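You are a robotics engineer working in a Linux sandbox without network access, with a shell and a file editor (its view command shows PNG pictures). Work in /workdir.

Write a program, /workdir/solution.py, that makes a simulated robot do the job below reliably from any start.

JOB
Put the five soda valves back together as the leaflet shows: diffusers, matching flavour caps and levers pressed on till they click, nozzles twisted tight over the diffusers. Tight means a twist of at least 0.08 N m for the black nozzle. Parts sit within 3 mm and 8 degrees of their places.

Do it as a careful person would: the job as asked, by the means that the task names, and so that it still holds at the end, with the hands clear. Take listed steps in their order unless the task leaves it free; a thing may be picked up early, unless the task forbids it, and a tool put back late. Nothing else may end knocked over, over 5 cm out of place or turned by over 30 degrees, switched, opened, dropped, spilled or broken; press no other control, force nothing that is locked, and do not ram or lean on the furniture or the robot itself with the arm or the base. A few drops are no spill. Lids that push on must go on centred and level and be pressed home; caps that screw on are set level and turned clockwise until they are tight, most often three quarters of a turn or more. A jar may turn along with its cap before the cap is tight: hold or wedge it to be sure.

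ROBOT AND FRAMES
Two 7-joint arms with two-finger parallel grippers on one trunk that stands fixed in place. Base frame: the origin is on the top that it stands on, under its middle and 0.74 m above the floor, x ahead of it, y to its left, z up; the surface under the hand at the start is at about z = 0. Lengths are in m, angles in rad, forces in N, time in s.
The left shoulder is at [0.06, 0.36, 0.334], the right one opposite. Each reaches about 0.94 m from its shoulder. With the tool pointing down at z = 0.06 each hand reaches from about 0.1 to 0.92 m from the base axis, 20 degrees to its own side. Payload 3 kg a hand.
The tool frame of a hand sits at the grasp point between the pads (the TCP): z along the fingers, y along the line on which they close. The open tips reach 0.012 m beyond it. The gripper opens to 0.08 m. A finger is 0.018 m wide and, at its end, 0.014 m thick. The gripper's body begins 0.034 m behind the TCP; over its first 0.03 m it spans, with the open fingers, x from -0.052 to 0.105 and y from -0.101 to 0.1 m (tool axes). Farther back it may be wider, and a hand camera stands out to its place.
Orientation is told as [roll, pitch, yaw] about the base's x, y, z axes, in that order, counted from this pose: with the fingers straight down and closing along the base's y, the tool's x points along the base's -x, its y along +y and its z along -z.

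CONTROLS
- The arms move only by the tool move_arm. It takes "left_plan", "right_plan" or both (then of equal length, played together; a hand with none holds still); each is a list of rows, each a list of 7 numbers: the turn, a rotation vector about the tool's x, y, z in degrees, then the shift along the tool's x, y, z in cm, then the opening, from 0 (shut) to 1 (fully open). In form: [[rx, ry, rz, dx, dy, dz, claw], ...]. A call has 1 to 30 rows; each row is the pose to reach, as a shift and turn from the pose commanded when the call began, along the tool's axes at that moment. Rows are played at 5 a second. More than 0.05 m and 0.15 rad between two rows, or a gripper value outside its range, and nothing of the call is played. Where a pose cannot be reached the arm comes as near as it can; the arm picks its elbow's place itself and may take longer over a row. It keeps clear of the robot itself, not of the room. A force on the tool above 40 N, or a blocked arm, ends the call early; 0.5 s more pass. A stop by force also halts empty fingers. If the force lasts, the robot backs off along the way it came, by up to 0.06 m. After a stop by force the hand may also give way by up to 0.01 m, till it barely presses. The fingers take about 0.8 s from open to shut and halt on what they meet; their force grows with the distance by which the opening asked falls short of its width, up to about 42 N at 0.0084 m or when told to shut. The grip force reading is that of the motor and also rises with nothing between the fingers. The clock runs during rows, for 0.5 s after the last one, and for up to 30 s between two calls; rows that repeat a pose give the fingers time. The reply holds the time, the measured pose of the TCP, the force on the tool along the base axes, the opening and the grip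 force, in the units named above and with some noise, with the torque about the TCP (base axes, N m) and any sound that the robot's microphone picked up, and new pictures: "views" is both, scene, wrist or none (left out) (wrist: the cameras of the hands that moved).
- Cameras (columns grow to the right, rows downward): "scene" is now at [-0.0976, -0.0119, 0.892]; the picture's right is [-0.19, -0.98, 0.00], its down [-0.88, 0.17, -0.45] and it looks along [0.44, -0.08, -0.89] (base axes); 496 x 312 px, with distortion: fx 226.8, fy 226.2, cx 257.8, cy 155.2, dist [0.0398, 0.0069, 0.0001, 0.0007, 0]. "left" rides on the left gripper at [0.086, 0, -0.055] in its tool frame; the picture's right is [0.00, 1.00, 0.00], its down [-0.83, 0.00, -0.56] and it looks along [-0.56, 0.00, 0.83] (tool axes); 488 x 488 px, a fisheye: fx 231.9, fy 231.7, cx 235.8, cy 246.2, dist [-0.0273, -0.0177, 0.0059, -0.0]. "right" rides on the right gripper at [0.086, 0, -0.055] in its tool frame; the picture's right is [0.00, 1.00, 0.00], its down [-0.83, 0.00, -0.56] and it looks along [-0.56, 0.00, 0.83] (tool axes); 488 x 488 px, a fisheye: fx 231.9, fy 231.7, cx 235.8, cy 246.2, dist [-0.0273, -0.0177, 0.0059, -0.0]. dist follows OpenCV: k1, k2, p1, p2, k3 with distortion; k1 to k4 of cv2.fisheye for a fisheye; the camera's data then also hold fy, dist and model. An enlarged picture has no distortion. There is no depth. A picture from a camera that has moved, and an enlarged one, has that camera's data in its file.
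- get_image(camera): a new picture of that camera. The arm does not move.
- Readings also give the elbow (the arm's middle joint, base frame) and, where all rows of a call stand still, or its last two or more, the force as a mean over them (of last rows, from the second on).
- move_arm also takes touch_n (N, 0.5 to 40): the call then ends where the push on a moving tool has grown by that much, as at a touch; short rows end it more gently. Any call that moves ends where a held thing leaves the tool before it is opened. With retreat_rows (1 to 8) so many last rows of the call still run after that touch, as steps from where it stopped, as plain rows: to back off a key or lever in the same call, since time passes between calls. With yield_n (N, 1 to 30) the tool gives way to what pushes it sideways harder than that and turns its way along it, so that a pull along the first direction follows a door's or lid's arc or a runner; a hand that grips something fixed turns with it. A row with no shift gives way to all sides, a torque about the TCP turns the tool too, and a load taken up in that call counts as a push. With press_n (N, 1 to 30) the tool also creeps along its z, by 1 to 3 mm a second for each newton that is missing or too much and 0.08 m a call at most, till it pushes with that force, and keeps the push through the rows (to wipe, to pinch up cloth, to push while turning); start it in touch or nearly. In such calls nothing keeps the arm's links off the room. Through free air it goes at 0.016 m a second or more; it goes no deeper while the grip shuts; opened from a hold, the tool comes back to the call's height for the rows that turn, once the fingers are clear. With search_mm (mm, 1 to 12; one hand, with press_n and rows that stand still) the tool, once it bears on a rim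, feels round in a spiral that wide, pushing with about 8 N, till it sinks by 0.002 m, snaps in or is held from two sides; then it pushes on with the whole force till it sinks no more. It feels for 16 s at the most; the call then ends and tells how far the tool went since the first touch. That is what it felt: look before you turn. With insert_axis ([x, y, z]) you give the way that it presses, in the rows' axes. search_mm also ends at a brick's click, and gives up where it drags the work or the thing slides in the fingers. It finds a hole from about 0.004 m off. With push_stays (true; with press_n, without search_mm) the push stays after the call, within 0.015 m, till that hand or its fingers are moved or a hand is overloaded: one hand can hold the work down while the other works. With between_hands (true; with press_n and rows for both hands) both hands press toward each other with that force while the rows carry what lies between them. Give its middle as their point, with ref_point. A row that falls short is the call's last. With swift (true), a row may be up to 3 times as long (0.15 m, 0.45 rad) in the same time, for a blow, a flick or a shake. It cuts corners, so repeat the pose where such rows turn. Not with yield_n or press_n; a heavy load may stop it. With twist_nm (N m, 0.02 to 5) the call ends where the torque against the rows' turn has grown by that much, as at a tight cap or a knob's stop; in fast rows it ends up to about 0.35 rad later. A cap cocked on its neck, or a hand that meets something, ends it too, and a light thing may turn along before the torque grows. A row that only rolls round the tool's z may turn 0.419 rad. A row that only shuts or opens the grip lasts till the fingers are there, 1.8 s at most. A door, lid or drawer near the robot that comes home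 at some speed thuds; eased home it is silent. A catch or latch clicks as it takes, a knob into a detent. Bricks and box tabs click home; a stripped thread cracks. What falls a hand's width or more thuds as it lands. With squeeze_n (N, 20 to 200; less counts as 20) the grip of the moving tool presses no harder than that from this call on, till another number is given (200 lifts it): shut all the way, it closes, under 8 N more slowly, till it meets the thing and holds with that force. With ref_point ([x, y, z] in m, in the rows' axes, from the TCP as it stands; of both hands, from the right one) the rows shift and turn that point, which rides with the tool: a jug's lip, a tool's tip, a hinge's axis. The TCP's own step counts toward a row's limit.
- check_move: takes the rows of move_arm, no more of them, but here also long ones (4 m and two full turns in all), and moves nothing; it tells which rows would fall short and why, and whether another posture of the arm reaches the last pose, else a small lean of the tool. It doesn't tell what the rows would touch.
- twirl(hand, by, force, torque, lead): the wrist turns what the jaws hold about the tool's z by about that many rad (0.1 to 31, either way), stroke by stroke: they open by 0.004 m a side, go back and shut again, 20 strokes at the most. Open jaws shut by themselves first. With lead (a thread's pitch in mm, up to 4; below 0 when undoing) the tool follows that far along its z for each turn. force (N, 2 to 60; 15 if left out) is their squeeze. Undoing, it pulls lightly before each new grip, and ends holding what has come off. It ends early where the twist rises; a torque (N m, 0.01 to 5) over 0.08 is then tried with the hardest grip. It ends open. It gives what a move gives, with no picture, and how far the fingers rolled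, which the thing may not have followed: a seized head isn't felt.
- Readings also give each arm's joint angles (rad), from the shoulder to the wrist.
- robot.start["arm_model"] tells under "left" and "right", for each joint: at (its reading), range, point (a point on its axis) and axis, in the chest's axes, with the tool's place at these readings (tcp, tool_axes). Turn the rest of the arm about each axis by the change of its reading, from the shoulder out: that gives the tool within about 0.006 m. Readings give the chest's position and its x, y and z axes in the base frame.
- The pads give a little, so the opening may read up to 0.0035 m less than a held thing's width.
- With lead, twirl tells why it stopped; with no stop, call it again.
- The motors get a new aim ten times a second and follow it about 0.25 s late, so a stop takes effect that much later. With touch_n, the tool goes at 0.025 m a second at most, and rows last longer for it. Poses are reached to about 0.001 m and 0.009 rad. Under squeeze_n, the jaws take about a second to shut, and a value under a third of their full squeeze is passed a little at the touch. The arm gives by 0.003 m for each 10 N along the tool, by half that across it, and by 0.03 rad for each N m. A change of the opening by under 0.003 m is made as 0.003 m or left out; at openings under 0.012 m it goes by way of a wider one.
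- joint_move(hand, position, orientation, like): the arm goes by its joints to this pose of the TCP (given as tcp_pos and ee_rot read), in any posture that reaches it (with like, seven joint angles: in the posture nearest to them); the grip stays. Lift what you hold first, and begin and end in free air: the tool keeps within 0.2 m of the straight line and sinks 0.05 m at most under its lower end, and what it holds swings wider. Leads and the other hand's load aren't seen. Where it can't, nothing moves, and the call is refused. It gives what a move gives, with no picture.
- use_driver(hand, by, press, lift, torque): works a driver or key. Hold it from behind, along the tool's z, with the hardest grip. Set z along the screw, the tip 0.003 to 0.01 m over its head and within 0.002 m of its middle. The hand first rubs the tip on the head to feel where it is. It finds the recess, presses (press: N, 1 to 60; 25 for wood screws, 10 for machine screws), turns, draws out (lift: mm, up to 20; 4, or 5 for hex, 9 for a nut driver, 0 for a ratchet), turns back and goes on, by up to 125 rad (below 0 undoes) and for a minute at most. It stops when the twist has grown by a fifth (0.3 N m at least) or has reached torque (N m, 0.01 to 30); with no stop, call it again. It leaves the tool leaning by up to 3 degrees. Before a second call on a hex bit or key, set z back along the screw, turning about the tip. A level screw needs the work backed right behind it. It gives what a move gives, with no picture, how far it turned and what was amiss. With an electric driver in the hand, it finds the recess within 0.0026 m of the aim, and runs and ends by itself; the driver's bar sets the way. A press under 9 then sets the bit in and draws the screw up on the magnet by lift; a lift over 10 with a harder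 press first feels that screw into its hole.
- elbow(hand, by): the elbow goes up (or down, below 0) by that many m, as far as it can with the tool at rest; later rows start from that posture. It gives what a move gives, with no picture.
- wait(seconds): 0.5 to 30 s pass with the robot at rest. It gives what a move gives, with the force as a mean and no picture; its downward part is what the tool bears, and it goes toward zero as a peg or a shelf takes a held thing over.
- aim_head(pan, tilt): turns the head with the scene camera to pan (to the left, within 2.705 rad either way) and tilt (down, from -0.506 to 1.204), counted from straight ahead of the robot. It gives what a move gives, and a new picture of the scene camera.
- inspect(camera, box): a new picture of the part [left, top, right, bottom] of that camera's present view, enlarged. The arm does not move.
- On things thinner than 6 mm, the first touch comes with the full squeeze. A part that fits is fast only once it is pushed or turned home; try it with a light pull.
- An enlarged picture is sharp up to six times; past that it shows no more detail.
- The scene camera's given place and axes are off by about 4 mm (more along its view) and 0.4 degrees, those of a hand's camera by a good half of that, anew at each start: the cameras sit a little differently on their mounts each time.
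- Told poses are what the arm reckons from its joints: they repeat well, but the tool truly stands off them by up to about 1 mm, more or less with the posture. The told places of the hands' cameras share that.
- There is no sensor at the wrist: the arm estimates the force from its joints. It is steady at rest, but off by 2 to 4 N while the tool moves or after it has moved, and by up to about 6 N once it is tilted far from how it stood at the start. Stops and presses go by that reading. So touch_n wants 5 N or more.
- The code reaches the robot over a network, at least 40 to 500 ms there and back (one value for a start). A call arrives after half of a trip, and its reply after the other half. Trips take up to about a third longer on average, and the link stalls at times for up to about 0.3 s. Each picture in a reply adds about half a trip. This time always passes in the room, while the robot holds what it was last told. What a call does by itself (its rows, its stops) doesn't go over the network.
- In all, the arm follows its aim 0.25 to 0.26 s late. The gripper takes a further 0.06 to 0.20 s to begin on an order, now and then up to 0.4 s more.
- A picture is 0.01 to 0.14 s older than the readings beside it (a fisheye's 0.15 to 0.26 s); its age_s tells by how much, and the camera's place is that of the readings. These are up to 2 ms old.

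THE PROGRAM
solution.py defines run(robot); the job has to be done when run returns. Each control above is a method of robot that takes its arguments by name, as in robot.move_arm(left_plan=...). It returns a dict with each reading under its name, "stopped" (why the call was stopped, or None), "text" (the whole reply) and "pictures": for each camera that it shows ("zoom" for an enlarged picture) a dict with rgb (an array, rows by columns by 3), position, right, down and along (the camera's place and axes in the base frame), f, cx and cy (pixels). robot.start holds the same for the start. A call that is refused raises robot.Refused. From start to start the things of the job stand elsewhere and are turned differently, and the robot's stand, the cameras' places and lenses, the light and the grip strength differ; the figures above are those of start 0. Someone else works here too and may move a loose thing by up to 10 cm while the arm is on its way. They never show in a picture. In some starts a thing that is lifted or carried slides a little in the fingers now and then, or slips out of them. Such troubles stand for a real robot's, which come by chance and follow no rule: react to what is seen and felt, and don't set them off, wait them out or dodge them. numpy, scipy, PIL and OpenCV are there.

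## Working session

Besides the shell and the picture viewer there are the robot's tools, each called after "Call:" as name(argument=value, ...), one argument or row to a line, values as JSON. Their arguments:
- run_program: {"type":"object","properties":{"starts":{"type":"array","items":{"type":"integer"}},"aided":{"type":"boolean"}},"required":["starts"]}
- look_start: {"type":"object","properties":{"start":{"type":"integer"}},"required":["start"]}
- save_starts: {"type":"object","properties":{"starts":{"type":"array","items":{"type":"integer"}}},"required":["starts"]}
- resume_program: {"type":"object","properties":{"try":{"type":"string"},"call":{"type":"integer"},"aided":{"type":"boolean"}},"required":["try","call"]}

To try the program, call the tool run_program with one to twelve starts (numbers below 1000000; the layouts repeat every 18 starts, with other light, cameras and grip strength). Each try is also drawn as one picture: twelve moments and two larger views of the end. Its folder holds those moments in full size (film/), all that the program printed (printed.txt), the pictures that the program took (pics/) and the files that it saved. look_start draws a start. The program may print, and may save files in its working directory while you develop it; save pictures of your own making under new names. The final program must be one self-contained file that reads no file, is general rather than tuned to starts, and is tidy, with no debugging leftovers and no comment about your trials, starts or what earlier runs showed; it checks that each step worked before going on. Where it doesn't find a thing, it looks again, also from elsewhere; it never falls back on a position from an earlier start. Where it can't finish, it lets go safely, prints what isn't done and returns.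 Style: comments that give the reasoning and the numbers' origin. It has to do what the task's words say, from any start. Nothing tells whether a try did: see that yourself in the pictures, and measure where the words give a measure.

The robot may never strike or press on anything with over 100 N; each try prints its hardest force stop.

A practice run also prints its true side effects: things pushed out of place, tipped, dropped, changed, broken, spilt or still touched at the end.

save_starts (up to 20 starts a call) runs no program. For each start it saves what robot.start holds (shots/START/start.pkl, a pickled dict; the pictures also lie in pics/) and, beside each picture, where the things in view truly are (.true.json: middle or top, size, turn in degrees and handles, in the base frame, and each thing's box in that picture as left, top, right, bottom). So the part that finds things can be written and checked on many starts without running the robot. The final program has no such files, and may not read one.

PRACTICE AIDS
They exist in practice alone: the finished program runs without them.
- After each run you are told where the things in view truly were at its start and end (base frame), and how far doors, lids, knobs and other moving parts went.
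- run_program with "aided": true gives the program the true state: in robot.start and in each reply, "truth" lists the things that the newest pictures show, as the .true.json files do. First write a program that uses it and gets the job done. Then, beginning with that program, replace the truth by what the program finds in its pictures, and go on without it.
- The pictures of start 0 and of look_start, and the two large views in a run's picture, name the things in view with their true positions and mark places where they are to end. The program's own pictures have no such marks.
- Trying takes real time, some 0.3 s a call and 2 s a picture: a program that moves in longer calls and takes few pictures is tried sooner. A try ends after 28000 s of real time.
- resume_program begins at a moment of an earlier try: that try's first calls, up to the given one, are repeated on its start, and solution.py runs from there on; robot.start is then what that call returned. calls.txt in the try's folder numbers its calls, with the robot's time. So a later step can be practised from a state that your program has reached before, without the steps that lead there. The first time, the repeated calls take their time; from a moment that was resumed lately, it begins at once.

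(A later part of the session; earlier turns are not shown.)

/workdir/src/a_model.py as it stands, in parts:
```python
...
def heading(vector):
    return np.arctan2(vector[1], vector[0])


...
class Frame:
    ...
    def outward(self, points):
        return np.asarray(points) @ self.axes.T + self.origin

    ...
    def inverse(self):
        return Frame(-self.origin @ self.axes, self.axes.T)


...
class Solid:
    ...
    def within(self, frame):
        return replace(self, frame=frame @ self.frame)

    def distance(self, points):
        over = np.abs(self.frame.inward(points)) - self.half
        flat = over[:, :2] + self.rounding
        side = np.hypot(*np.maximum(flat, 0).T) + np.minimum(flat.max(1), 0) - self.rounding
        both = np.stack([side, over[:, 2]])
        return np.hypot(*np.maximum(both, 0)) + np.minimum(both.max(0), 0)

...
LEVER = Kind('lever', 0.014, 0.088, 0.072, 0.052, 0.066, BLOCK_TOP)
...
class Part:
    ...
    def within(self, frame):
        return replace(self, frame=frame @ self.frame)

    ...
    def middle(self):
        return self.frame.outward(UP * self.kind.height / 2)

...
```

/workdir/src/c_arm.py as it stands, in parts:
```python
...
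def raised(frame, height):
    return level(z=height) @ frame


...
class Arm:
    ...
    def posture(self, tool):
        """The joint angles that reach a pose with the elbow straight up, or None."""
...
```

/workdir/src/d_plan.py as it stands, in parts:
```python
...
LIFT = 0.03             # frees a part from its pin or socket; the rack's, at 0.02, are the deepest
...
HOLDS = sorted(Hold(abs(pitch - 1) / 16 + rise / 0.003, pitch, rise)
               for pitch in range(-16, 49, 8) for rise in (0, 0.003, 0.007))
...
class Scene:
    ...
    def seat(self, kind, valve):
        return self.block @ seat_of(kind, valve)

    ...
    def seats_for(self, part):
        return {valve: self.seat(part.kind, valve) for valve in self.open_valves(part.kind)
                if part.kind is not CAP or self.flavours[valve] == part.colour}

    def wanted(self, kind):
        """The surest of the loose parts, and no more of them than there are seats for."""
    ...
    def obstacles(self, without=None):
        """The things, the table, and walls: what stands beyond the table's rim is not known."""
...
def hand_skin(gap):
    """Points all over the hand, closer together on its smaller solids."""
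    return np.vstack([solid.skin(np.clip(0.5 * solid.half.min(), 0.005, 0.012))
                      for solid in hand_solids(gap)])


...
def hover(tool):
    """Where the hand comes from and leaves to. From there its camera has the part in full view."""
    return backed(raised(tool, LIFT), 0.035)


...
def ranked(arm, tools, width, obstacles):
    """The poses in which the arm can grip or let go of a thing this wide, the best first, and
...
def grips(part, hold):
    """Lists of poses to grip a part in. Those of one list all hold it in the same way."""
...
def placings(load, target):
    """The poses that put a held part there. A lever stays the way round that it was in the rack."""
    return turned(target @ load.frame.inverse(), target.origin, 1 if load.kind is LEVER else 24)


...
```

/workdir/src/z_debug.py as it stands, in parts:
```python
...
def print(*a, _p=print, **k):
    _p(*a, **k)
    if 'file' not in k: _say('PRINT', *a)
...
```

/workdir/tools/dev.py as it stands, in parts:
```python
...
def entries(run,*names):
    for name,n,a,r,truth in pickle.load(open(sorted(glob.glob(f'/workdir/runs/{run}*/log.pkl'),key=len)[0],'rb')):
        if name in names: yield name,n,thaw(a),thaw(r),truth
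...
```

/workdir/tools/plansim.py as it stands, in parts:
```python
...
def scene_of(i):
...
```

```bash
cd /workdir; cat src/e_job.py; cat src/z_debug.py
```

```text
# ------------------------------------------------------------------------------------ the job

MOST_SETBACKS = 5
LIGHT_PUSH = 6          # just clear of the 2 to 4 N by which the force reading is off
FIRM_PUSH = 28          # push fits take up to 24 N, and the reading may be 4 N high
TIGHT = 0.22            # N m; well over the 0.08 asked for, as the twist is only estimated
SURE = 0.5              # the share of a part's edges that has to show for it to be there


class Job:
    def __init__(self, robot):
        self.robot = robot
        self.arms = [Arm(robot, 'left'), Arm(robot, 'right')]
        self.scene = None
        self.blocks = {}        # the block's frame as each arm reckons it

    def run(self):
        self.get_to_know_the_place()
        setbacks = 0
        for kind in ORDER:
            while self.scene.open_valves(kind):
                try:
                    self.next_step(kind)
                except Setback as setback:
                    setbacks += 1
                    if setbacks > MOST_SETBACKS:
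                        raise
                    print(f'Looking again: {setback}')
                    self.recover()
        self.rest(*self.arms)

    # Getting about

    def travel(self, arm, goal):
        # On the move the hand keeps 0.008 farther off things than it does at work.
        obstacles = self.scene.obstacles()
        wider = [replace(solid, margin=solid.margin + 0.008) for solid in obstacles]
        ways = list(arm.ways(goal)) if arm.posture(goal) is not None else []
        way = next((way for solids in (wider, obstacles) for way in ways if is_clear(arm, way, solids)), None)
        if not way:
            raise Barred(f'the {arm.name} arm finds no clear way')
        arm.swing(way, goal)

    def approach(self, arm, tools):
        """Hover over the first of the poses that the arm can really get to; gives that pose."""
        for tool in tools[:10]:
            with suppress(Barred):
                self.travel(arm, hover(tool))
                if arm.accepts([raised(tool, LIFT), tool]):
                    return tool
            arm.barred.append(tool)
        raise Barred(f'the {arm.name} arm does not get there')

    def rest(self, *arms):
        for arm in arms:
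            if not arm.resting:
                self.travel(arm, arm.rest)

    # Looking

    def overview(self):
        """Enlarged pictures from the resting hands: each of its own side and of the middle."""
        pictures = []
        for arm in self.arms:
            if arm.opening < FULL_GAP:
                arm.set_fingers(FULL_GAP)
            for ys in ((0.05, 0.75), (-0.3, 0.3)):
                corners = list(itertools.product((0.02, 0.75), arm.side * np.array(ys), [0]))
                pictures.append(arm.enlarge(corners))
        return pictures

    def head_view(self):
        wide = Picture(self.robot.aim_head(pan=0, tilt=1.05)['pictures']['scene'])
        return [Picture(enlarged(self.robot, 'scene', wide, list(itertools.product((0.05, 0.8), ys, [0]))))
                for ys in ((-0.1, 0.75), (-0.75, 0.1))]

    def get_to_know_the_place(self):
        for arm in self.arms:
            # Nothing is mapped yet, so the hands first rise well over the leaflet's 0.28.
            arm.move(raised(arm.tool, 0.42 - arm.tool.origin[2]))
            arm.swing([arm.angles, arm.posture(arm.rest)], arm.rest)
        pictures = self.overview()
        low, high = table_bounds(pictures + self.head_view(), grid((0, 0.95), (-1, 1)))
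        cells, frames = grid(*zip(low, high)), []
        for name, pattern in (('block', BLOCK_PATTERN), ('rack', RACK_PATTERN), ('leaflet', LEAFLET_PATTERN)):
            frame, score = locate(pictures, cells, pattern)
            if score < 0.3:
                raise Setback(f'the {name} is not in view')
            frames.append(frame)
        self.scene = Scene((low, high), *frames)
        self.survey(pictures)
        for arm in self.arms:
            self.calibrate(arm)
            self.rest(arm)
        pictures = self.overview()
        self.scene.flavours = ring_flavours(pictures, cells, self.scene.block)
        self.survey(pictures)

    def calibrate(self, arm):
        scene, pictures = self.scene, []
        for yaw, height in ((-70, 0.07), (0, 0.13), (0, 0.05), (80, 0.07), (155, 0.1)):
            axes = tool_axes(-arm.side * np.radians(yaw))
            with suppress(Barred):
                self.approach(arm, [scene.block @ Frame(np.array([x, y, height]), axes)
                                    for y in sorted(VALVE_YS, key=abs) for x in (CAP.row, 0)])
                pictures.append(arm.look())
        if len(pictures) < 3:
            raise Setback(f'the {arm.name} arm does not get over the block')
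        arm.trim, block, support = calibrate(pictures, scene.block, scene.things())
        self.blocks[arm] = block
        if support < SURE:
            raise Setback(f'the {arm.name} camera does not show the rings well enough')
        scene.block = level(*block.origin[:2], 0, heading(block.axes[:, 0]))

    def survey(self, pictures):
        scene = self.scene
        low, high = scene.table
        cells = grid(*zip(low + 0.02, high - 0.02))
        scene.rack = locate(pictures, cells, RACK_PATTERN)[0]
        scene.loose = find_levers(pictures, scene.rack)
        scene.loose += find_parts(pictures, cells, scene.things())

    # Handling

    def next_step(self, kind):
        transfer = plan(self.scene, self.arms, kind)
        if not transfer:
            raise Setback(f'no {kind.name} is in view and in reach')
        arm = transfer.arm
        self.rest(*(other for other in self.arms if other is not arm))
        self.pick(arm, transfer.part, transfer.grips)
        if transfer.valve is None:
            self.set_down(arm, transfer.target)
        else:
            self.fit(arm, transfer.valve)

    def pick(self, arm, part, tools):
        scene = self.scene
        arm.set_fingers(part.within(tools[0].inverse()).width + SPARE)
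        grip = self.approach(arm, tools)
        seen, support = fit_standing(arm.close_up(part, 0.013), part, 0.011, scene.things(without=part))
        if support < SURE:
            scene.doubted.append(part)
            raise Setback(f'the {part.name} is not where it was')
        grip = level(*seen.middle - part.middle) @ grip
        arm.move(raised(grip, LIFT))
        arm.move(grip, touch_n=12)
        arm.set_fingers(0.0)
        # The pads centre the part and turn it square to them; along them it stays where it is.
        load = seen.within(level(*arm.tool.inward(grip.origin) * [1, 0, 1]) @ grip.inverse())
        # The pads give, so the opening reads up to 0.0035 under the width.
        if not -0.0045 < arm.gap - load.width < 0.002:
            raise Setback(f'the fingers missed the {part.name}')
        arm.load = load
        scene.loose.remove(part)
        self.leave(arm)

    def leave(self, arm):
        way = [raised(arm.tool, LIFT * share) for share in (0.2, 0.55, 1)] + [hover(arm.tool)]
        arm.follow(way)

    def carry(self, arm, target):
        tools, _ = ranked(arm, placings(arm.load, target), arm.load.width, self.scene.obstacles())
        return self.approach(arm, tools)

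    def let_go(self, arm):
        load, arm.load = arm.load, None
        arm.set_fingers(load.width + SPARE)

    def set_down(self, arm, target):
        tool = self.carry(arm, target)
        arm.move(raised(tool, LIFT))
        arm.move(raised(tool, 0.003), touch_n=12)
        arm.press(LIGHT_PUSH)
        self.scene.loose.append(replace(arm.load, frame=target))
        self.let_go(arm)
        self.leave(arm)

    def fit(self, arm, valve):
        scene, load, kind = self.scene, arm.load, arm.load.kind
        self.carry(arm, scene.seat(kind, valve))
        for search in (4, 6, 9):
            clicks = arm.clicks
            block = fit_block(arm.look(), self.blocks[arm], scene.things() + arm.held.solids())
            seat = block @ seat_of(kind, valve)
            if self.put_on(arm, seat, search) and (kind is NOZZLE or self.press_home(arm, clicks)):
                scene.fitted[kind, valve] = replace(load, frame=seat)
                self.let_go(arm)
                self.leave(arm)
                self.secure(arm, kind, valve, fast=kind is not NOZZLE)
                return
            self.leave(arm)
        raise Setback(f'the {load.name} does not go on')

    def put_on(self, arm, seat, search):
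        """Lower the held part into the mouth of its seat; tells whether it went in."""
        kind = arm.load.kind
        part, _ = fit_held(arm.close_up(arm.held, 0.008), arm.held, arm.tool)
        arm.load = part.within(arm.tool.inverse())
        # The hand turns by the least that brings the part upright.
        upright = Rotation.from_rotvec(np.cross(part.axis, UP)).as_matrix() @ part.frame.axes
        home = Frame(seat.origin, seat.axes if kind is LEVER else upright) @ arm.load.frame.inverse()
        arm.move(raised(home, LIFT + 0.003), touch_n=12)
        arm.settle(raised(home, kind.mouth - kind.seat + 0.005), touch_n=12)
        arm.press(LIGHT_PUSH, rows=10)
        if arm.held.frame.origin[2] > kind.mouth - 0.002:
            arm.press(10, search_mm=search)
        if kind.seat + 0.004 < arm.held.frame.origin[2]:
            arm.press(LIGHT_PUSH + 2, rows=8)
        return arm.held.frame.origin[2] < kind.mouth - 0.0015

    def secure(self, arm, kind, valve, fast):
        """Look at a part on its seat, and twist or push it till it is fast and right down."""
        scene = self.scene
        part = scene.fitted[kind, valve]
        for _ in range(4):
            seen, support = fit_seated(arm.close_up(part, 0.01), part, scene.things(without=part))
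            if support < SURE:
                del scene.fitted[kind, valve]
                raise Setback(f'the {part.name} is not on its seat')
            if fast and seen.bottom - part.bottom < 0.003:
                return
            fast = self.tighten(arm, part) if kind is NOZZLE else self.push_home(arm, seen, part)
            self.leave(arm)
        print(f'The {part.name} on the {scene.flavours[valve]} valve may not be fast.')

    def tighten(self, arm, nozzle):
        point = nozzle.frame.outward(UP * (NOZZLE.grip + 0.004))
        arm.set_fingers(nozzle.width + SPARE)
        tools, _ = ranked(arm, turned(Frame(point, tool_axes(0)), point, 12), nozzle.width, self.scene.obstacles(nozzle))
        grip = self.approach(arm, tools)
        arm.settle(grip, touch_n=12)
        reply = arm.call(self.robot.twirl, hand=arm.name, by=9, force=30, torque=TIGHT, lead=4)
        arm.set_fingers(nozzle.width + SPARE)
        return 'torque asked for' in (reply['stopped'] or '')

    def push_home(self, arm, seen, part):
        """Push on its top with the tips of the shut fingers."""
        clicks, point = arm.clicks, seen.frame.outward(UP * (seen.kind.height + 0.014))
        arm.set_fingers(0.0)
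        tools, _ = ranked(arm, turned(Frame(point, tool_axes(0)), point, 4), 0.0, self.scene.obstacles(part))
        arm.move(self.approach(arm, tools), touch_n=12)
        arm.press(LIGHT_PUSH)
        return self.press_home(arm, clicks)

    def press_home(self, arm, clicks):
        for force in (16, 22, FIRM_PUSH):
            arm.press(force)
            if arm.clicks > clicks:
                break
        # The arm gives under a push, so its aim lies deeper than the hand; this takes that back.
        arm.press(LIGHT_PUSH)
        return arm.clicks > clicks

    def recover(self):
        for arm in self.arms:
            if not arm.resting:
                if arm.load:
                    with suppress(Setback):
                        self.leave(arm)
                    self.set_down(arm, free_spots(self.scene, [arm], arm.load)[0])
                else:
                    arm.set_fingers(min(arm.gap + 0.008, FULL_GAP))
                    with suppress(Setback):
                        self.leave(arm)
                self.rest(arm)
        self.survey(self.overview())


def run(robot):
    job = Job(robot)
    try:
        job.run()
    except Setback as setback:
        print(f'Not finished: {setback}')


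# ================= DEBUG HOOKS (development only)
import pickle as _pk, time as _t, traceback as _tb
np.set_printoptions(precision=4, suppress=True, linewidth=200)
_LOG = []; _S = {'n': 0, 'truth': None, 'clock': 0, 't0': _t.time()}
def _say(*a):
    with open('trace.txt', 'a') as f: print(f"[{_S['n']} {_S['clock']:.0f}s]", *a, file=f)
class _Spy:
    def __init__(s, robot): s._r = robot; s.start = robot.start; s.Refused = robot.Refused
    def __getattr__(s, name):
        def call(**kw):
            try: r = getattr(s._r, name)(**kw); _S['n'] += 1
            except s.Refused as e: _say('  REFUSED', name, kw.get('position'), str(e)[:300]); raise
            if r.get('truth'): _S['truth'] = r['truth']
            _S['clock'] = r.get('clock', _S['clock'])
            h = kw.get('hand') or next((k[:-5] for k in kw if k.endswith('_plan')), None)
            if name == 'check_move':
                if 'short' in r['text']: _say('  CHECK', r['text'][:260])
            elif h and 'clock' in r:
                extra = [l[:200] for l in r['text'].split('\n') if not l.startswith(('clock', 'left_', 'right_', 'chest', 'head pan', 'left joints', 'right joints', 'stops so'))]
                _say('   .', name[:5], h[0], {k: v for k, v in kw.items() if not k.endswith(('_plan', 'axis', 'hand', 'position', 'orientation', 'like'))} or '', *[r[h + k] for k in ('_tcp_pos', '_ee_rot', '_contact_force', '_finger_gap')], 'j3', r[h + '_joint angles'][2], 'el', r[h + '_elbow'][2], extra or '', r['stopped'] if name == 'twirl' else '')
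            return r
        return call
def _near(part):
    T = [t for t in _S['truth'] or [] if t['name'].endswith(part.kind.name)]
    if not T: return ''
    t = min(T, key=lambda t: np.linalg.norm(part.middle - t['centre']))
    return f"vs truth {np.round((part.middle - t['centre']) * 1000, 1)} tilt {t['tilt']} {t['name']}"
def _wrap(name, tell):
    old = globals()[name]
    def new(*a, **k):
        t = _t.time(); r = old(*a, **k); _LOG.append((name, _S['n'], _freeze(a), _freeze(r), _S['truth'])); _say(name, tell(a, r), '%.1fs' % (_t.time() - t)); return r
    globals()[name] = new
def _freeze(x):
    if isinstance(x, Picture):
        d = dict(x.data); key = id(x.data['rgb'])
        d['rgb'] = _S.setdefault(key, (x.data['rgb'], cv2.imencode('.png', np.asarray(x.data['rgb']))[1]))[1]
        step = x.told.inverse() @ x.camera
        return ('@Picture', d, np.r_[step.origin, turn_of(step.axes)], _freeze(x.screens))
    if isinstance(x, Frame): return ('@Frame', x.origin, x.axes)
    if isinstance(x, Solid): return ('@Solid', _freeze(x.frame), x.half, x.margin, x.rounding)
    if isinstance(x, Kind): return ('@Kind', x.name)
    if isinstance(x, Part): return ('@Part', _freeze(x.kind), x.colour, _freeze(x.frame))
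    if isinstance(x, Scene): return ('@Scene', _freeze(vars(x)))
    if isinstance(x, (Arm, Transfer)): return None
    if isinstance(x, dict): return {_freeze(k): _freeze(v) for k, v in x.items()}
    if isinstance(x, (list, tuple)): return type(x)(_freeze(v) for v in x)
    if isinstance(x, np.ndarray) and x.ndim == 3: return ('@grid', x[0, 0], x[-1, -1])
    return x
for _n in [n for n in globals() if n in ('fit_standing', 'fit_held', 'fit_seated', 'fit_loose')]:
    _wrap(_n, lambda a, r: f"{r[0].name} {r[0].middle} sup {r[1]:.2f} moved {np.round((r[0].middle - a[1].middle) * 1000, 1)} axis {r[0].axis.round(2)} {_near(r[0])}")
_wrap('fit_block', lambda a, r: np.round((r.origin - a[1].origin) * 1000, 2))
_wrap('calibrate', lambda a, r: f"{len(a[0])} views trim {r[0]} block {r[1].origin} {heading(r[1].axes[:, 0]):.4f} sup {r[2]:.2f}")
_wrap('locate', lambda a, r: f"{r[0].origin} {heading(r[0].axes[:, 0]):.3f} {r[1]:.2f}")
_wrap('table_bounds', lambda a, r: r)
_wrap('ring_flavours', lambda a, r: r)
_wrap('find_parts', lambda a, r: [f"{p.name} {p.middle[:2].round(3)}" for p in r])
_wrap('find_levers', lambda a, r: [p.middle[:2].round(3) for p in r])
_wrap('plan', lambda a, r: r and f"{r.part.name} {r.part.middle[:2]} {r.arm.name} valve {r.valve} to {r.target.origin} grips {len(r.grips)} pitch {np.degrees(np.arcsin(r.grips[0].axes[2,0])):.0f} cost {r.cost:.2f}")
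_run = run
def print(*a, _p=print, **k):
    _p(*a, **k)
    if 'file' not in k: _say('PRINT', *a)
def run(robot):
    try: _run(_Spy(robot))
    finally:
        _pk.dump(_LOG, open('log.pkl', 'wb')); print('calls', _S['n'], 'clock', _S['clock'], 'real %.0f' % (_t.time() - _S['t0']))
```

```bash
cd /workdir; cat src/b_vision.py
```

```text
# ----------------------------------------------------------------------------------- pictures

class Picture:
    """A picture and its camera. The trim shifts and turns the told camera to where it truly is."""

    def __init__(self, data, trim=np.zeros(6), screens=()):
        self.data, self.trim = data, trim
        self.screens = list(screens)    # the camera's own hand, which hides part of the view
        self.told = Frame(np.array(data['position']),
                          np.c_[data['right'], data['down'], data['along']])
        self.camera = self.trimmed(trim)
        self.eye = self.camera.origin
        self.size = np.array(data['rgb'].shape[1::-1])

    def trimmed(self, trim):
        return self.told @ Frame(trim[:3], Rotation.from_rotvec(trim[3:]).as_matrix())

    def project(self, points, camera=None):
        """Columns and rows of points. The told centre counts from the picture's corner."""
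        x, y, z = np.moveaxis((camera or self.camera).inward(points), -1, 0)
        data, radius = self.data, np.hypot(x, y) + 1e-12
        if data.get('model') == 'fisheye':
            angle = np.minimum(np.arctan2(radius, z), 1.4)
            scale = angle * np.polyval([*data['dist'][::-1], 1], angle ** 2) / radius
        else:
            # Enlarged pictures are plain; the head's wide view only serves to aim them.
            scale = 1 / np.maximum(z, 1e-3)
        return np.stack([data['cx'] + data['f'] * x * scale,
                         data['cy'] + data.get('fy', data['f']) * y * scale], -1) - 0.5

    def shows(self, pixels):
        inside = ((pixels > 1) & (pixels < self.size - 2)).all(-1)
        if self.data.get('model') == 'fisheye':
            off_centre = np.linalg.norm(pixels - [self.data['cx'], self.data['cy']], axis=-1)
            inside &= off_centre < 0.48 * self.size[0]
        return inside

    def pixel_at(self, point):
        """The length that one pixel spans at a point."""
        return np.linalg.norm(point - self.eye) / self.data['f']

    def scaled(self, factor):
        data = {**self.data, **{name: self.data[name] * factor for name in ('f', 'cx', 'cy')}}
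        data['rgb'] = cv2.resize(np.asarray(data['rgb'], np.float32), None, fx=factor, fy=factor,
                                 interpolation=cv2.INTER_AREA if factor < 1 else cv2.INTER_LINEAR)
        return Picture(data, self.trim, self.screens)

    @cached_property
    def rgb(self):
        return cv2.GaussianBlur(np.asarray(self.data['rgb'], np.float32), (0, 0), 0.7)

    @cached_property
    def tones(self):
        """The root evens out the contrast of edges in the light and in the shade."""
        return np.sqrt(self.rgb + 4)


def enlarged(robot, camera, wide, points):
    """The data of a new, enlarged picture of the points. The box's corners become its corners."""
    rays = wide.camera.inward(points)
    rays /= np.maximum(rays[:, 2:], 0.01)
    corners = wide.project(wide.camera.outward([rays.min(0), rays.max(0)]))
    frame = np.clip(corners + 0.5, 0, wide.size).round(1)
    try:
        return robot.inspect(camera=camera, box=frame.ravel().tolist())['pictures']['zoom']
    except robot.Refused as refusal:
        raise Setback(f'out of the view of the {camera} camera: {refusal}') from refusal


def sample(image, pixels):
    flat = pixels.reshape(len(pixels), -1, 2).astype(np.float32)
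    values = cv2.remap(image, flat, None, cv2.INTER_LINEAR, borderMode=cv2.BORDER_REPLICATE)
    return values.reshape(pixels.shape[:-1] + image.shape[2:])


# ------------------------------------------------------------------- finding things by colour

CELL = 0.002


def grid(xs, ys):
    return np.stack(np.meshgrid(np.arange(*xs, CELL), np.arange(*ys, CELL), indexing='ij'), -1)


def top_view(picture, cells, z, screens=(), grow=0.003):
    """The picture laid on the cells of a level plane, and which of them it really shows."""
    pixels = picture.project(np.dstack([cells, np.full(cells.shape[:2], z)]))
    seen, eye = picture.shows(pixels).astype(np.uint8), picture.eye
    for solid in [*screens, *picture.screens]:
        rays = solid.corners(grow) - eye
        shadow = eye[:2] + rays[:, :2] * (eye[2] - z) / np.maximum(-rays[:, 2:], 0.003)
        outline = ((shadow - cells[0, 0]) / CELL)[:, ::-1].round().astype(np.int32)
        cv2.fillConvexPoly(seen, cv2.convexHull(outline), 0)
    return sample(picture.rgb, pixels), seen > 0


def table_colour(rgb, seen):
    """Colours are judged against the table's, which frees them of a camera's cast and exposure.
    Of all that fills much of a view, the table is the bluest."""
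    rgb = rgb[seen] + 1
    blueness = rgb[:, 2] / (rgb[:, 0] + 6)
    return np.median(rgb[blueness >= np.median(blueness)], axis=0) if len(rgb) else np.ones(3)


def misfits(ratios):
    """How unlike each flavour colours are, given against the table; 1 is the usual scatter.
    Glare adds the same light to all channels, so their differences in linear light are used."""
    red, green, blue = np.moveaxis(ratios ** 2.2 * TABLE_TINT, -1, 0)
    tint = red - green + 1j * (blue - green) + 1e-9
    apart = [np.log(tint / strength / np.exp(1j * np.radians(hue))) for hue, strength in FLAVOURS.values()]
    return np.hypot(np.real(apart) / 0.55, np.imag(apart) / 0.26)


def colours(rgb, seen, local=False):
    """Masks of the colours of the job; if local, against the table nearby, shadows and all."""
    table = table_colour(rgb, seen)
    if local:
        table = cv2.medianBlur(np.where(seen[..., None], rgb, table).astype(np.uint8), 41) + 1.0
    # The offset keeps the grain in dark places from counting as colour.
    red, green, blue = np.moveaxis(np.log((rgb + 6) / (table + 6)), -1, 0)
    warmth, light = red - blue, np.max([red, green, blue], axis=0)
    grey = -np.log(TABLE_TINT) / 2.2
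    purity = np.hypot(red - green - grey[0], blue - green - grey[2])
    misfit = misfits(rgb / table)
    masks = {name: own <= np.minimum(misfit.min(0), 1.8) for name, own in zip(FLAVOURS, misfit)}
    masks['brown'] &= green < -0.05     # white things have a tinge of it too, but are lighter
    masks['vivid'] = (purity > 0.4) | ((purity > 0.17) & (warmth > 0.4))
    masks['white'] = (warmth > 0.1) & (purity < 0.17) & (light > (0.1 if local else -0.2))
    masks['black'] = (light < -0.65) & (purity < 0.35) & ~masks['brown']
    masks['table'] = (np.abs(warmth) < 0.13) & (light > -0.9)
    return {name: mask & seen for name, mask in masks.items()}


def colour_shares(pictures, cells, z):
    """For each colour and cell: the share of the pictures that show this colour there."""
    views = [top_view(picture, cells, z) for picture in pictures]
    masks = [colours(*view) for view in views]
    count = np.maximum(sum(seen for _, seen in views), 1)
    return {name: (sum(m[name] for m in masks) / count).astype(np.float32) for name in masks[0]}


def locate(pictures, cells, pattern):
    """The level frame in which a pattern fits best, and how well (up to 1).

    The pattern lists (colour, weight, z, xs, ys): points where the colour must or must not be.
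    The things of the work place face the robot, so turns of up to 30 degrees are tried."""
    shares = {z: colour_shares(pictures, cells, z) for z in {entry[2] for entry in pattern}}
    pad, (rows, columns) = 160, cells.shape[:2]
    layers = [np.pad(cv2.GaussianBlur(shares[z][colour], (0, 0), 1.5), pad)
              for colour, _, z, _, _ in pattern]
    best = (-np.inf, None)
    for yaw in np.radians(np.arange(-30, 31, 1.5)):
        total = np.zeros((rows, columns), np.float32)
        for layer, (_, weight, _, xs, ys) in zip(layers, pattern):
            points = np.array(list(itertools.product(xs, ys))) @ about_z(yaw)[:2, :2].T
            for i, j in (points / CELL).round().astype(int) + pad:
                total += layer[i:i + rows, j:j + columns] * (weight / len(points))
        if total.max() > best[0]:
            best = (total.max(), level(*cells.reshape(-1, 2)[total.argmax()], 0, yaw))
    return best[1], best[0]


VALVE_YS = np.arange(-2, 3) * VALVE_PITCH
BLOCK_PATTERN = (
    ('vivid', 0.6, BLOCK_TOP, CAP.row + np.array([-0.009, 0.009]), [*VALVE_YS - 0.009, *VALVE_YS + 0.009]),
    ('vivid', -0.3, BLOCK_TOP, [CAP.row], [*VALVE_YS - 0.022, *VALVE_YS + 0.022]),
    ('vivid', -0.3, BLOCK_TOP, [CAP.row + 0.022], VALVE_YS),
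    ('white', 0.4, BLOCK_TOP, [-0.005, 0.005], VALVE_YS))
RACK_PATTERN = (
    ('white', 0.5, RACK_TOP, [-0.046, 0.046], np.linspace(-0.08, 0.08, 7)),
    ('white', 0.5, RACK_TOP, np.linspace(-0.045, 0.045, 5), [-0.081, 0, 0.081]),
    ('white', -0.5, RACK_TOP, [-0.054, 0.054], np.linspace(-0.08, 0.08, 7)),
    ('white', -0.5, RACK_TOP, np.linspace(-0.045, 0.045, 5), [-0.089, 0.089]))
LEAFLET_PATTERN = (
    ('white', 0.4, 0.0, [0.005], np.linspace(-0.205, 0.205, 11)),
    ('white', -0.4, 0.0, [-0.005], np.linspace(-0.205, 0.205, 11)),
    ('white', 0.3, 0.04, [0.04 * np.tan(LEAFLET_LEAN)], [-0.205, 0.205]),
    ('white', -0.3, 0.04, [0.04 * np.tan(LEAFLET_LEAN)], [-0.215, 0.215]),
    ('white', 0.3, 0.12, [0.12 * np.tan(LEAFLET_LEAN)], np.linspace(-0.2, 0.2, 11)))


def table_bounds(pictures, cells):
    """The lowest and the highest x and y of the table top."""
    table = (colour_shares(pictures, cells, 0.0)['table'] > 0.45).astype(np.uint8)
    table = cv2.morphologyEx(table, cv2.MORPH_OPEN, np.ones((15, 15), np.uint8))
    if not table.any():
        raise Setback('the table is not in view')
    return cells[table > 0].min(0), cells[table > 0].max(0)


def ring_flavours(pictures, cells, block):
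    """The flavour of each valve, by the ring round its stud. Each flavour occurs once."""
    costs = np.zeros((len(VALVE_YS), len(FLAVOURS)))
    for picture in pictures:
        rgb, seen = top_view(picture, cells, BLOCK_TOP)
        ratios = rgb / table_colour(rgb, seen)
        for valve, y in enumerate(VALVE_YS):
            away = np.linalg.norm(cells - block.outward([CAP.row, y, 0])[:2], axis=-1)
            costs[valve] += np.minimum(misfits(ratios[seen & (away > 0.008) & (away < 0.015)]), 6).sum(1)
    return [list(FLAVOURS)[k] for k in linear_sum_assignment(costs)[1]]


def find_levers(pictures, rack):
    """The levers that stand in the rack: where a paddle would be, the pictures are black."""
    cells = grid(*zip(rack.origin[:2] - 0.2, rack.origin[:2] + 0.2))
    black = colour_shares(pictures, cells, RACK_TOP + LEVER.grip)['black']
    levers = [Part(LEVER, 'black', rack @ level(*xy, RACK_TOP, np.pi / 2)) for xy in RACK_SOCKETS]
    return [lever for lever in levers
            if black[np.linalg.norm(cells - lever.middle[:2], axis=-1) < 0.008].mean() > 0.25]


def find_parts(pictures, cells, screens, floor=0.0):
    """Loose parts, the surest first: patches of a part's colour that are just about its size."""
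    wanted = [(DIFFUSER, 'white'), (NOZZLE, 'black')] + [(CAP, name) for name in FLAVOURS]
    # Laid on a plane through the parts' bodies, the patches of all views overlap at the parts.
    views = [top_view(picture, cells, floor + 0.015, screens) for picture in pictures]
    masks = [colours(*view, local=True) for view in views]
    seen = sum(view[1] for view in views).astype(np.float32)
    away = np.hypot(*np.mgrid[-25:26, -25:26]) * CELL
    scores = []
    for kind, colour in wanted:
        votes = sum(mask[colour] for mask in masks).astype(np.float32)
        inner, outer = away < 0.8 * kind.radius, np.abs(away - 2.2 * kind.radius) < 0.004
        inside, outside = (
            cv2.filter2D(votes, -1, area / area.sum())
            / np.maximum(cv2.filter2D(seen, -1, area / area.sum()), 0.8) for area in (inner, outer))
        scores.append(cv2.GaussianBlur(inside - 1.5 * outside, (0, 0), 1.0))
    scores, parts = np.array(scores), []
    points = np.c_[cells.reshape(-1, 2), np.full(seen.size, floor + 0.015)]
    for solid in screens:
        scores[:, solid.distance(points).reshape(seen.shape) < 0.004] = 0
    while scores.max() > 0.42 and len(parts) < 40:
        which, i, j = np.unravel_index(scores.argmax(), scores.shape)
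        parts.append(Part(*wanted[which], level(*cells[i, j], floor)))
        scores[:, np.linalg.norm(cells - cells[i, j], axis=-1) < parts[-1].kind.radius + 0.012] = 0
    return parts


# -------------------------------------------------------------------- measuring things by edges

def edge_pixels(picture, frame, edges, camera=None):
    """Where the points of the edges fall in the picture, and the directions across them."""
    pixels = picture.project(frame.outward(edges[:, :3]), camera)
    along = picture.project(frame.outward(edges[:, :3] + 1e-4 * edges[:, 3:]), camera) - pixels
    return pixels, unit(along[:, ::-1] * [1, -1])


def contrast(tones, pixels, across):
    """How clearly the colour steps across these places, from 0 to 1."""
    step = np.linalg.norm(sample(tones, pixels + across) - sample(tones, pixels - across), axis=-1)
    return step ** 2 / (step ** 2 + 0.6 ** 2)     # grain alone makes steps of about 0.2


def nearest_edges(picture, pixels, across, reach):
    """The clearest step within reach (pixels) of each place, and a weight for it."""
    shifts = np.linspace(-reach, reach, 41)
    line = pixels[:, None] + shifts[:, None] * across[:, None]
    step = np.linalg.norm(sample(picture.tones, line + across[:, None])
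                          - sample(picture.tones, line - across[:, None]), axis=-1)
    peak = np.zeros(step.shape, bool)
    peak[:, 1:-1] = (step[:, 1:-1] >= step[:, :-2]) & (step[:, 1:-1] > step[:, 2:])
    clear = peak * step ** 2 / (step ** 2 + 0.6 ** 2)
    chosen = np.arange(len(line)), (clear * (1 - 0.4 * (shifts / reach) ** 2)).argmax(1)
    return line[chosen], clear[chosen]


def fit_edges(pictures, predict, start, spread, reaches):
    """Parameters that bring predicted edges onto those seen; each is about 0 give or take its
    spread. predict(parameters) gives edge_pixels for every picture. Also tells which share of
    the edges is really there."""
    values = np.array(start, float)
    for reach in reaches:
        found = [(across, *nearest_edges(picture, pixels, across, reach))
                 for picture, (pixels, across) in zip(pictures, predict(values))]

        def misses(trial):
            return np.concatenate([((pixels - seen) * across).sum(1)
                                   for (pixels, _), (across, seen, _) in zip(predict(trial), found)])

        weights = np.concatenate([clear for _, _, clear in found])
        for _ in range(2):
            # Steps that belong to something else lie far off and lose their say.
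            say = np.sqrt(weights / (1 + (3 * misses(values) / reach) ** 2)) * 3 / reach
            values = least_squares(lambda trial: np.r_[say * misses(trial), trial / spread],
                                   values, x_scale=spread, max_nfev=4).x
    return values, np.mean(np.minimum(3 * weights, 1) / (1 + (2 * misses(values) / reach) ** 4))


def ring_edges():
    ring = circle_edge(RING_RADIUS, BLOCK_TOP + 0.0003)
    return np.vstack([ring + [CAP.row, y, 0, 0, 0, 0] for y in VALVE_YS])


def visible_rings(picture, block, screens):
    edges = ring_edges()
    points = block.outward(edges[:, :3])
    return edges[in_sight(points, picture.eye, [*screens, *picture.screens])
                 & picture.shows(picture.project(points))]


def calibrate(pictures, block, screens):
    """A hand camera's trim and the block's frame, from views of the rings from several sides:
    an error of the mount turns with the hand, while the rings stay."""
    rings = [visible_rings(picture, block, screens) for picture in pictures]

    def predict(values):
        return [edge_pixels(picture, block @ level(*values[6:]), edges, picture.trimmed(values[:6]))
                for picture, edges in zip(pictures, rings)]

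    # The data sheet puts the mount within about 2 mm and 0.004 rad.
    spread = np.array([0.002, 0.002, 0.004] + [0.004] * 3 + [0.005, 0.005, 0.001, 0.03])
    values, support = fit_edges(pictures, predict, np.zeros(10), spread, (12, 8, 5, 3, 2))
    return values[:6], block @ level(*values[6:]), support


def fit_block(picture, block, screens):
    """The block as the arm reckons it in this very posture, which may differ by about 1 mm."""
    edges = visible_rings(picture, block, screens)
    if len(edges) < 20:
        return block
    values, support = fit_edges(
        [picture], lambda values: [edge_pixels(picture, block @ level(*values), edges)],
        np.zeros(3), np.array([0.0005, 0.0005, 0.0003]), (4, 2.5, 2))
    return block @ level(*values) if support > 0.5 else block


def fit_part(picture, part, frame_for, ranges, spread, screens=()):
    """Measure a part. frame_for(parameters) places it; each parameter is tried over its range.
    Gives the part and the share of its edges that the picture bears out."""
    # At 0.25 mm a pixel most of the grain is gone, and all pictures are judged alike.
    picture = picture.scaled(picture.pixel_at(part.middle) / 0.00025)
    screens = [solid for solid in (*screens, *picture.screens)
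               if solid.distance(np.linspace(part.middle, picture.eye, 20)).min() < 0.06]

    def edges_for(values):
        return replace(part, frame=frame_for(values)).edges(picture.eye, screens)

    trials = np.array(list(itertools.product(*ranges)), float)
    edges = edges_for(trials.mean(0))
    if len(edges) < 20:
        return part, 0.0
    # The ranges' steps move an edge by up to about 1 mm, so edges are widened to that.
    tones = cv2.GaussianBlur(picture.tones, (0, 0), 1.8)
    pixels, across = map(np.array, zip(*(edge_pixels(picture, frame_for(t), edges) for t in trials)))
    along = across[..., ::-1] * [1, -1]
    scores = (contrast(tones, pixels, 2 * across) - contrast(tones, pixels, 2 * along)).mean(1)
    results = [(part, 0.0)]
    while scores.max() > -1 and len(results) < 6:
        start = scores.argmax()
        scores[np.abs(pixels - pixels[start]).mean((1, 2)) < 4] = -1
        shown = max(edges_for(trials[start]), edges[::2], key=len)
        values, support = fit_edges(
            [picture], lambda values: [edge_pixels(picture, frame_for(values), shown)],
            trials[start], np.array(spread), (7, 4, 2.5))
        results.append((replace(part, frame=frame_for(values)), support))
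    return max(results, key=lambda result: result[1])


def span(limit, step):
    return np.arange(-limit, limit + step / 2, step)


def fit_standing(picture, part, reach, screens):
    """A part that may have shifted on what it stands on."""
    return fit_part(picture, part, lambda v: level(*v) @ part.frame,
                    [span(reach, 0.0012)] * 2, [0.02] * 2, screens)


def fit_seated(picture, part, screens):
    """A part that may stand too high on its seat, or beside it."""
    aside = unit(np.cross(picture.eye - part.middle, UP))
    return fit_part(picture, part, lambda v: level(*v[0] * aside + v[1] * UP) @ part.frame,
                    [span(0.0036, 0.0012), span(0.0084, 0.0012) + 0.006], [0.02] * 2, screens)


def fit_held(picture, part, tool):
    """A part that may have slid and swivelled between the flat pads."""
    held = tool.inverse() @ part.frame
    # A shift toward the camera changes the picture little and is tried in longer steps.
    toward = unit((tool.inward(picture.eye) - tool.inward(part.middle)) * [1, 0, 1])
    aside = np.cross(toward, [0, 1, 0])

    def frame_for(v):
        return tool @ Frame(v[0] * aside + v[1] * toward + [0, v[3], 0], about_y(v[2])) @ held

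    still, support = fit_part(picture, part, frame_for, [[0]] * 4, [0.001, 0.0001, 0.002, 0.001])
    swivels = span(0.3, 0.03 if part.kind is LEVER else 0.1)
    slid, slid_support = fit_part(picture, part, frame_for, [span(0.0108, 0.0012), span(0.009, 0.003), swivels, [0]],
                                  [0.004, 0.002, 0.05, 0.001])
    if support < slid_support - 0.3 or np.linalg.norm(still.middle - part.middle) > 0.0018:
        return slid, slid_support
    # It has not moved. How far it lies from the camera was seen better while it stood.
    return part.within(level(*tool.axes[:, 1] * tool.inward(still.middle)[1] - tool.axes[:, 1] * tool.inward(part.middle)[1])), support
```

```bash
cd /workdir; kill 3995 4006 4007; grep -n "plan\|PRINT\|find_levers\|REFUSED\|CHECK" runs/021_start30/trace.txt | cut -c1-250 | tail -32
```

```text
144:[190 307s] plan white diffuser [0.222 0.006] right valve 2 to [ 0.3648 -0.1302  0.056 ] grips 7 pitch 8 cost 2.79 9.6s
164:[213 344s] plan black nozzle [0.652 0.138] left valve 0 to [ 0.3651 -0.2662  0.05  ] grips 32 pitch 0 cost 1.28 13.3s
190:[243 403s] PRINT Looking again: the left arm fell short
198:[254 415s] find_levers [array([ 0.422, -0.405]), array([ 0.424, -0.465]), array([ 0.426, -0.525]), array([ 0.483, -0.433]), array([ 0.485, -0.493])] 0.1s
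200:[254 415s] plan black nozzle [ 0.268 -0.058] left valve 1 to [ 0.365  -0.1982  0.05  ] grips 3 pitch 0 cost 2.63 6.8s
225:[284 483s] plan black nozzle [0.34 0.21] right valve 4 to [0.3645 0.0058 0.05  ] grips 31 pitch 0 cost 1.25 5.3s
257:[322 565s] plan black nozzle [0.456 0.218] right valve 3 to [ 0.3647 -0.0622  0.05  ] grips 31 pitch 0 cost 1.40 4.4s
285:[355 639s] plan black nozzle [ 0.198 -0.056] left valve 2 to [ 0.3648 -0.1302  0.05  ] grips 16 pitch 8 cost 2.15 2.7s
314:[390 707s] plan green cap [0.578 0.234] left valve 1 to [ 0.313  -0.1984  0.05  ] grips 31 pitch 0 cost 1.64 3.3s
336:[415 749s] plan orange cap [ 0.2   -0.194] left valve 3 to [ 0.3127 -0.0624  0.05  ] grips 22 pitch 8 cost 2.13 2.8s
356:[438 784s] plan blue cap [ 0.272 -0.312] left valve 2 to [ 0.3128 -0.1304  0.05  ] grips 3 pitch 8 cost 4.39 6.2s
378:[463 829s] plan brown cap [ 0.3   -0.452] right valve 4 to [0.3125 0.0056 0.05  ] grips 13 pitch 16 cost 2.60 2.0s
403:[492 874s] plan red cap [ 0.496 -0.57 ] right valve 0 to [ 0.3131 -0.2664  0.05  ] grips 5 pitch -16 cost 4.73 3.0s
429:[521 919s] plan black lever [ 0.4256 -0.5248] right valve 0 to [ 0.4171 -0.2661  0.05  ] grips 1 pitch 0 cost 0.14 0.2s
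451:[546 957s] plan black lever [ 0.4224 -0.4048] right valve 2 to [ 0.4168 -0.1301  0.05  ] grips 1 pitch 0 cost 0.15 0.3s
472:[570 992s] plan black lever [ 0.4848 -0.4932] right valve 4 to [0.4165 0.0059 0.05  ] grips 1 pitch 0 cost 0.15 0.1s
498:[599 1036s] plan black lever [ 0.424  -0.4648] right valve 1 to [ 0.417  -0.1981  0.05  ] grips 1 pitch 0 cost 0.14 0.1s
519:[623 1070s] plan None 0.3s
520:[623 1070s] PRINT Looking again: no lever is in view and in reach
528:[634 1082s] find_levers [array([ 0.483, -0.433])] 0.1s
530:[634 1082s] plan None 0.3s
531:[634 1082s] PRINT Looking again: no lever is in view and in reach
533:[638 1082s] find_levers [array([ 0.483, -0.433])] 0.1s
535:[638 1082s] plan None 0.3s
536:[638 1082s] PRINT Looking again: no lever is in view and in reach
538:[642 1082s] find_levers [array([ 0.483, -0.433])] 0.1s
540:[642 1082s] plan None 0.3s
541:[642 1082s] PRINT Looking again: no lever is in view and in reach
543:[646 1082s] find_levers [array([ 0.483, -0.433])] 0.1s
545:[646 1082s] plan None 0.2s
546:[646 1082s] PRINT Not finished: no lever is in view and in reach
547:[646 1082s] PRINT calls 646 clock 1082.3 real 1011
```

```bash
cd /workdir; grep -n "plan\|PRINT\|REFUSED\|CHECK" runs/021_start50/trace.txt | cut -c1-420 | tail -32
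```

```text
36:[64 74s] plan orange cap [ 0.208 -0.328] left valve None to [0.61  0.204 0.   ] grips 1 pitch -8 cost 10.58 28.5s
39:[66 96s]   REFUSED joint_move [0.21287105853360208, -0.3279999999999994, 0.08036960965560365] it found no way there; nothing moved
45:[75 113s] PRINT Looking again: the left arm fell short
48:[77 116s] PRINT Not finished: the left arm finds no clear way
49:[77 116s] PRINT calls 77 clock 115.8 real 158
```

```bash
cd /workdir; cat > /tmp/l.py <<'E'
exec(open('/workdir/tools/plansim.py').read().split("def sim")[0])
L=list(entries('021_start30','plan'))
name,n,a,r,truth=L[-1]; sc=a[0]
_,arms=scene_of(12)
print(sc.block.origin,sc.leaflet.origin,heading(sc.leaflet.axes[:,0]),sc.rack.origin,heading(sc.rack.axes[:,0]),sc.table)
part=sc.wanted(LEVER)[0]; print(part.middle, sc.seats_for(part).keys(), [(p.name,p.middle[:2]) for p in sc.loose])
obs=sc.obstacles(without=part)
for hold in HOLDS[:12]:
  for tools in grips(part,hold):
    for arm in arms:
        t=tools[0]; load=part.within(t.inverse())
        g=ranked(arm,tools,load.width,obs)[1]
        pl=placings(load,sc.seat(LEVER,3))
        def worst(t):
            o=[]
            for pose in (t,raised(t,LIFT),hover(t)):
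                P=pose.outward(hand_skin(0.018)); d=[(s.distance(P).min()-s.margin,j) for j,s in enumerate(obs)]; dd,j=min(d); o.append((round(dd*1000),j,arm.posture(pose) is not None))
            return o
        print(hold,arm.name,round(heading(t.axes[:,0]),1),g,worst(t),ranked(arm,pl,load.width,obs)[1],worst(pl[0]))
E
OMP_NUM_THREADS=1 python3 /tmp/l.py | cut -c1-260 | head -30
```

```text
[ 0.3648 -0.1302  0.    ] [ 0.538 -0.202  0.   ] -0.07853981633974483 [ 0.454 -0.464  0.   ] 0.026179938779914945 (array([ 0.   , -0.788]), array([0.796, 0.506]))
[ 0.4832 -0.4332  0.05  ] dict_keys([3]) [('black lever', array([ 0.4832, -0.4332]))]
Hold(cost=0.0625, pitch=0, rise=0, short=0.0) left -1.5 inf [(-17, 28, False), (-9, 28, False), (6, 28, False)] inf [(19, 45, False), (43, 57, False), (56, 57, False)]
Hold(cost=0.0625, pitch=0, rise=0, short=0.0) right -1.5 inf [(-17, 28, True), (-9, 28, True), (6, 28, True)] 0.022546042660646182 [(19, 45, True), (43, 57, True), (56, 57, True)]
Hold(cost=0.0625, pitch=0, rise=0, short=0.0) left 1.6 inf [(-17, 28, False), (-9, 28, False), (6, 28, False)] 0.022300166934941364 [(19, 45, True), (43, 57, True), (56, 57, True)]
Hold(cost=0.0625, pitch=0, rise=0, short=0.0) right 1.6 inf [(-17, 28, True), (-9, 28, True), (6, 28, True)] inf [(19, 45, False), (43, 57, False), (56, 57, False)]
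Hold(cost=0.4375, pitch=8, rise=0, short=0.0) left -1.5 inf [(-17, 28, False), (-10, 28, False), (5, 28, False)] inf [(19, 45, False), (42, 55, False), (53, 57, False)]
Hold(cost=0.4375, pitch=8, rise=0, short=0.0) right -1.5 inf [(-17, 28, True), (-10, 28, True), (5, 28, True)] 0.03740902866494758 [(19, 45, True), (42, 55, True), (53, 57, True)]
Hold(cost=0.4375, pitch=8, rise=0, short=0.0) left 1.6 inf [(-14, 28, False), (-8, 28, False), (6, 28, False)] 0.0377227880370052 [(19, 45, True), (41, 57, True), (53, 55, True)]
Hold(cost=0.4375, pitch=8, rise=0, short=0.0) right 1.6 inf [(-14, 28, True), (-8, 28, True), (6, 28, True)] inf [(19, 45, False), (41, 57, False), (53, 55, False)]
Hold(cost=0.5625, pitch=-8, rise=0, short=0.0) left -1.5 inf [(-14, 28, False), (-8, 28, False), (6, 28, False)] inf [(19, 45, False), (41, 57, False), (53, 55, False)]
Hold(cost=0.5625, pitch=-8, rise=0, short=0.0) right -1.5 inf [(-14, 28, True), (-8, 28, True), (6, 28, True)] 0.03156216624109886 [(19, 45, True), (41, 57, True), (53, 55, True)]
Hold(cost=0.5625, pitch=-8, rise=0, short=0.0) left 1.6 inf [(-17, 28, False), (-10, 28, False), (5, 28, False)] 0.024678247862992532 [(19, 45, True), (42, 55, True), (53, 57, True)]
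Hold(cost=0.5625, pitch=-8, rise=0, short=0.0) right 1.6 inf [(-17, 28, True), (-10, 28, True), (5, 28, True)] inf [(19, 45, False), (42, 55, False), (53, 57, False)]
Hold(cost=0.9375, pitch=16, rise=0, short=0.0) left -1.5 inf [(-17, 28, False), (-11, 28, False), (4, 28, False)] inf [(11, 57, True), (41, 55, False), (49, 57, False)]
Hold(cost=0.9375, pitch=16, rise=0, short=0.0) right -1.5 inf [(-17, 28, True), (-11, 28, True), (4, 28, True)] 0.12355036958741443 [(11, 57, True), (41, 55, True), (49, 57, True)]
Hold(cost=0.9375, pitch=16, rise=0, short=0.0) left 1.6 inf [(-10, 28, False), (-7, 28, False), (10, 28, False)] 0.12692204329858017 [(11, 55, True), (40, 57, True), (50, 55, True)]
Hold(cost=0.9375, pitch=16, rise=0, short=0.0) right 1.6 inf [(-10, 28, True), (-7, 28, True), (10, 28, True)] 0.12756168346848556 [(11, 55, True), (40, 57, True), (50, 55, True)]
Hold(cost=1.0625, pitch=-16, rise=0, short=0.0) left -1.5 inf [(-10, 28, False), (-7, 28, False), (10, 28, False)] inf [(12, 59, False), (37, 59, False), (50, 55, False)]
Hold(cost=1.0625, pitch=-16, rise=0, short=0.0) right -1.5 inf [(-10, 28, True), (-7, 28, True), (10, 28, True)] 0.1338796499403832 [(12, 59, True), (37, 59, True), (50, 55, True)]
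Hold(cost=1.0625, pitch=-16, rise=0, short=0.0) left 1.6 inf [(-17, 28, False), (-11, 28, False), (4, 28, False)] 0.043805705838499354 [(18, 45, True), (40, 57, True), (49, 57, True)]
Hold(cost=1.0625, pitch=-16, rise=0, short=0.0) right 1.6 inf [(-17, 28, False), (-11, 28, False), (4, 28, True)] inf [(18, 45, False), (40, 57, False), (49, 57, False)]
Hold(cost=1.0625, pitch=0, rise=0.003, short=0.0) left -1.5 inf [(-16, 28, False), (-8, 28, False), (7, 28, False)] inf [(21, 45, False), (43, 57, False), (58, 57, False)]
Hold(cost=1.0625, pitch=0, rise=0.003, short=0.0) right -1.5 inf [(-16, 28, True), (-8, 28, True), (7, 28, True)] 0.012527221492357955 [(21, 45, True), (43, 57, True), (58, 57, True)]
Hold(cost=1.0625, pitch=0, rise=0.003, short=0.0) left 1.6 inf [(-16, 28, False), (-8, 28, False), (7, 28, False)] 0.012093042005423835 [(21, 45, True), (43, 57, True), (58, 57, True)]
Hold(cost=1.0625, pitch=0, rise=0.003, short=0.0) right 1.6 inf [(-16, 28, True), (-8, 28, True), (7, 28, True)] inf [(21, 45, False), (43, 57, False), (58, 57, False)]
Hold(cost=1.4375, pitch=8, rise=0.003, short=0.0) left -1.5 inf [(-17, 28, False), (-9, 28, False), (6, 28, False)] inf [(21, 45, False), (42, 55, False), (55, 57, False)]
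Hold(cost=1.4375, pitch=8, rise=0.003, short=0.0) right -1.5 inf [(-17, 28, True), (-9, 28, True), (6, 28, True)] 0.022222152589754227 [(21, 45, True), (42, 55, True), (55, 57, True)]
Hold(cost=1.4375, pitch=8, rise=0.003, short=0.0) left 1.6 inf [(-15, 28, False), (-7, 28, False), (8, 28, False)] 0.022271346107231436 [(21, 45, True), (42, 57, True), (55, 55, True)]
Hold(cost=1.4375, pitch=8, rise=0.003, short=0.0) right 1.6 inf [(-15, 28, True), (-7, 28, True), (8, 28, True)] inf [(21, 45, False), (42, 57, False), (55, 55, False)]
```

```bash
cd /workdir; cat tools/map.py; python3 tools/map.py 021_start30; ls runs/021_start30 runs/021_start30/film
```

```text
exec(open('/workdir/tools/dev.py').read())
# map.py run [index of survey]
E=list(entries(sys.argv[1],'find_parts')); name,n,a,r,T=E[int(sys.argv[2]) if len(sys.argv)>2 else 0]; ims=[]
for pic in a[0]:
    im=np.ascontiguousarray(pic.data['rgb'][...,::-1])
    for s in a[2]:
        if s.half.max()<.04 and s.bounds[1][2]<.07: continue
        c=s.corners(); 
        if pic.camera.inward(c)[:,2].min()<.05: continue
        cv2.polylines(im,[cv2.convexHull(pic.project(c).round().astype(np.int32))],True,(0,255,255),1)
    for p in find_parts(*a[:3]): cv2.circle(im,tuple(map(int,pic.project(p.middle).round())),11,(255,0,255),1)
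    ims.append(im)
mont(ims,2)
runs/021_start30:
calls.txt
film
film.png
log.pkl
pics
printed.txt
solution.py
trace.txt

runs/021_start30/film:
00_0s.png
01_40s.png
02_77s.png
03_131s.png
04_189s.png
05_265s.png
06_329s.png
07_480s.png
08_670s.png
09_826s.png
10_965s.png
11_1098s.png
```

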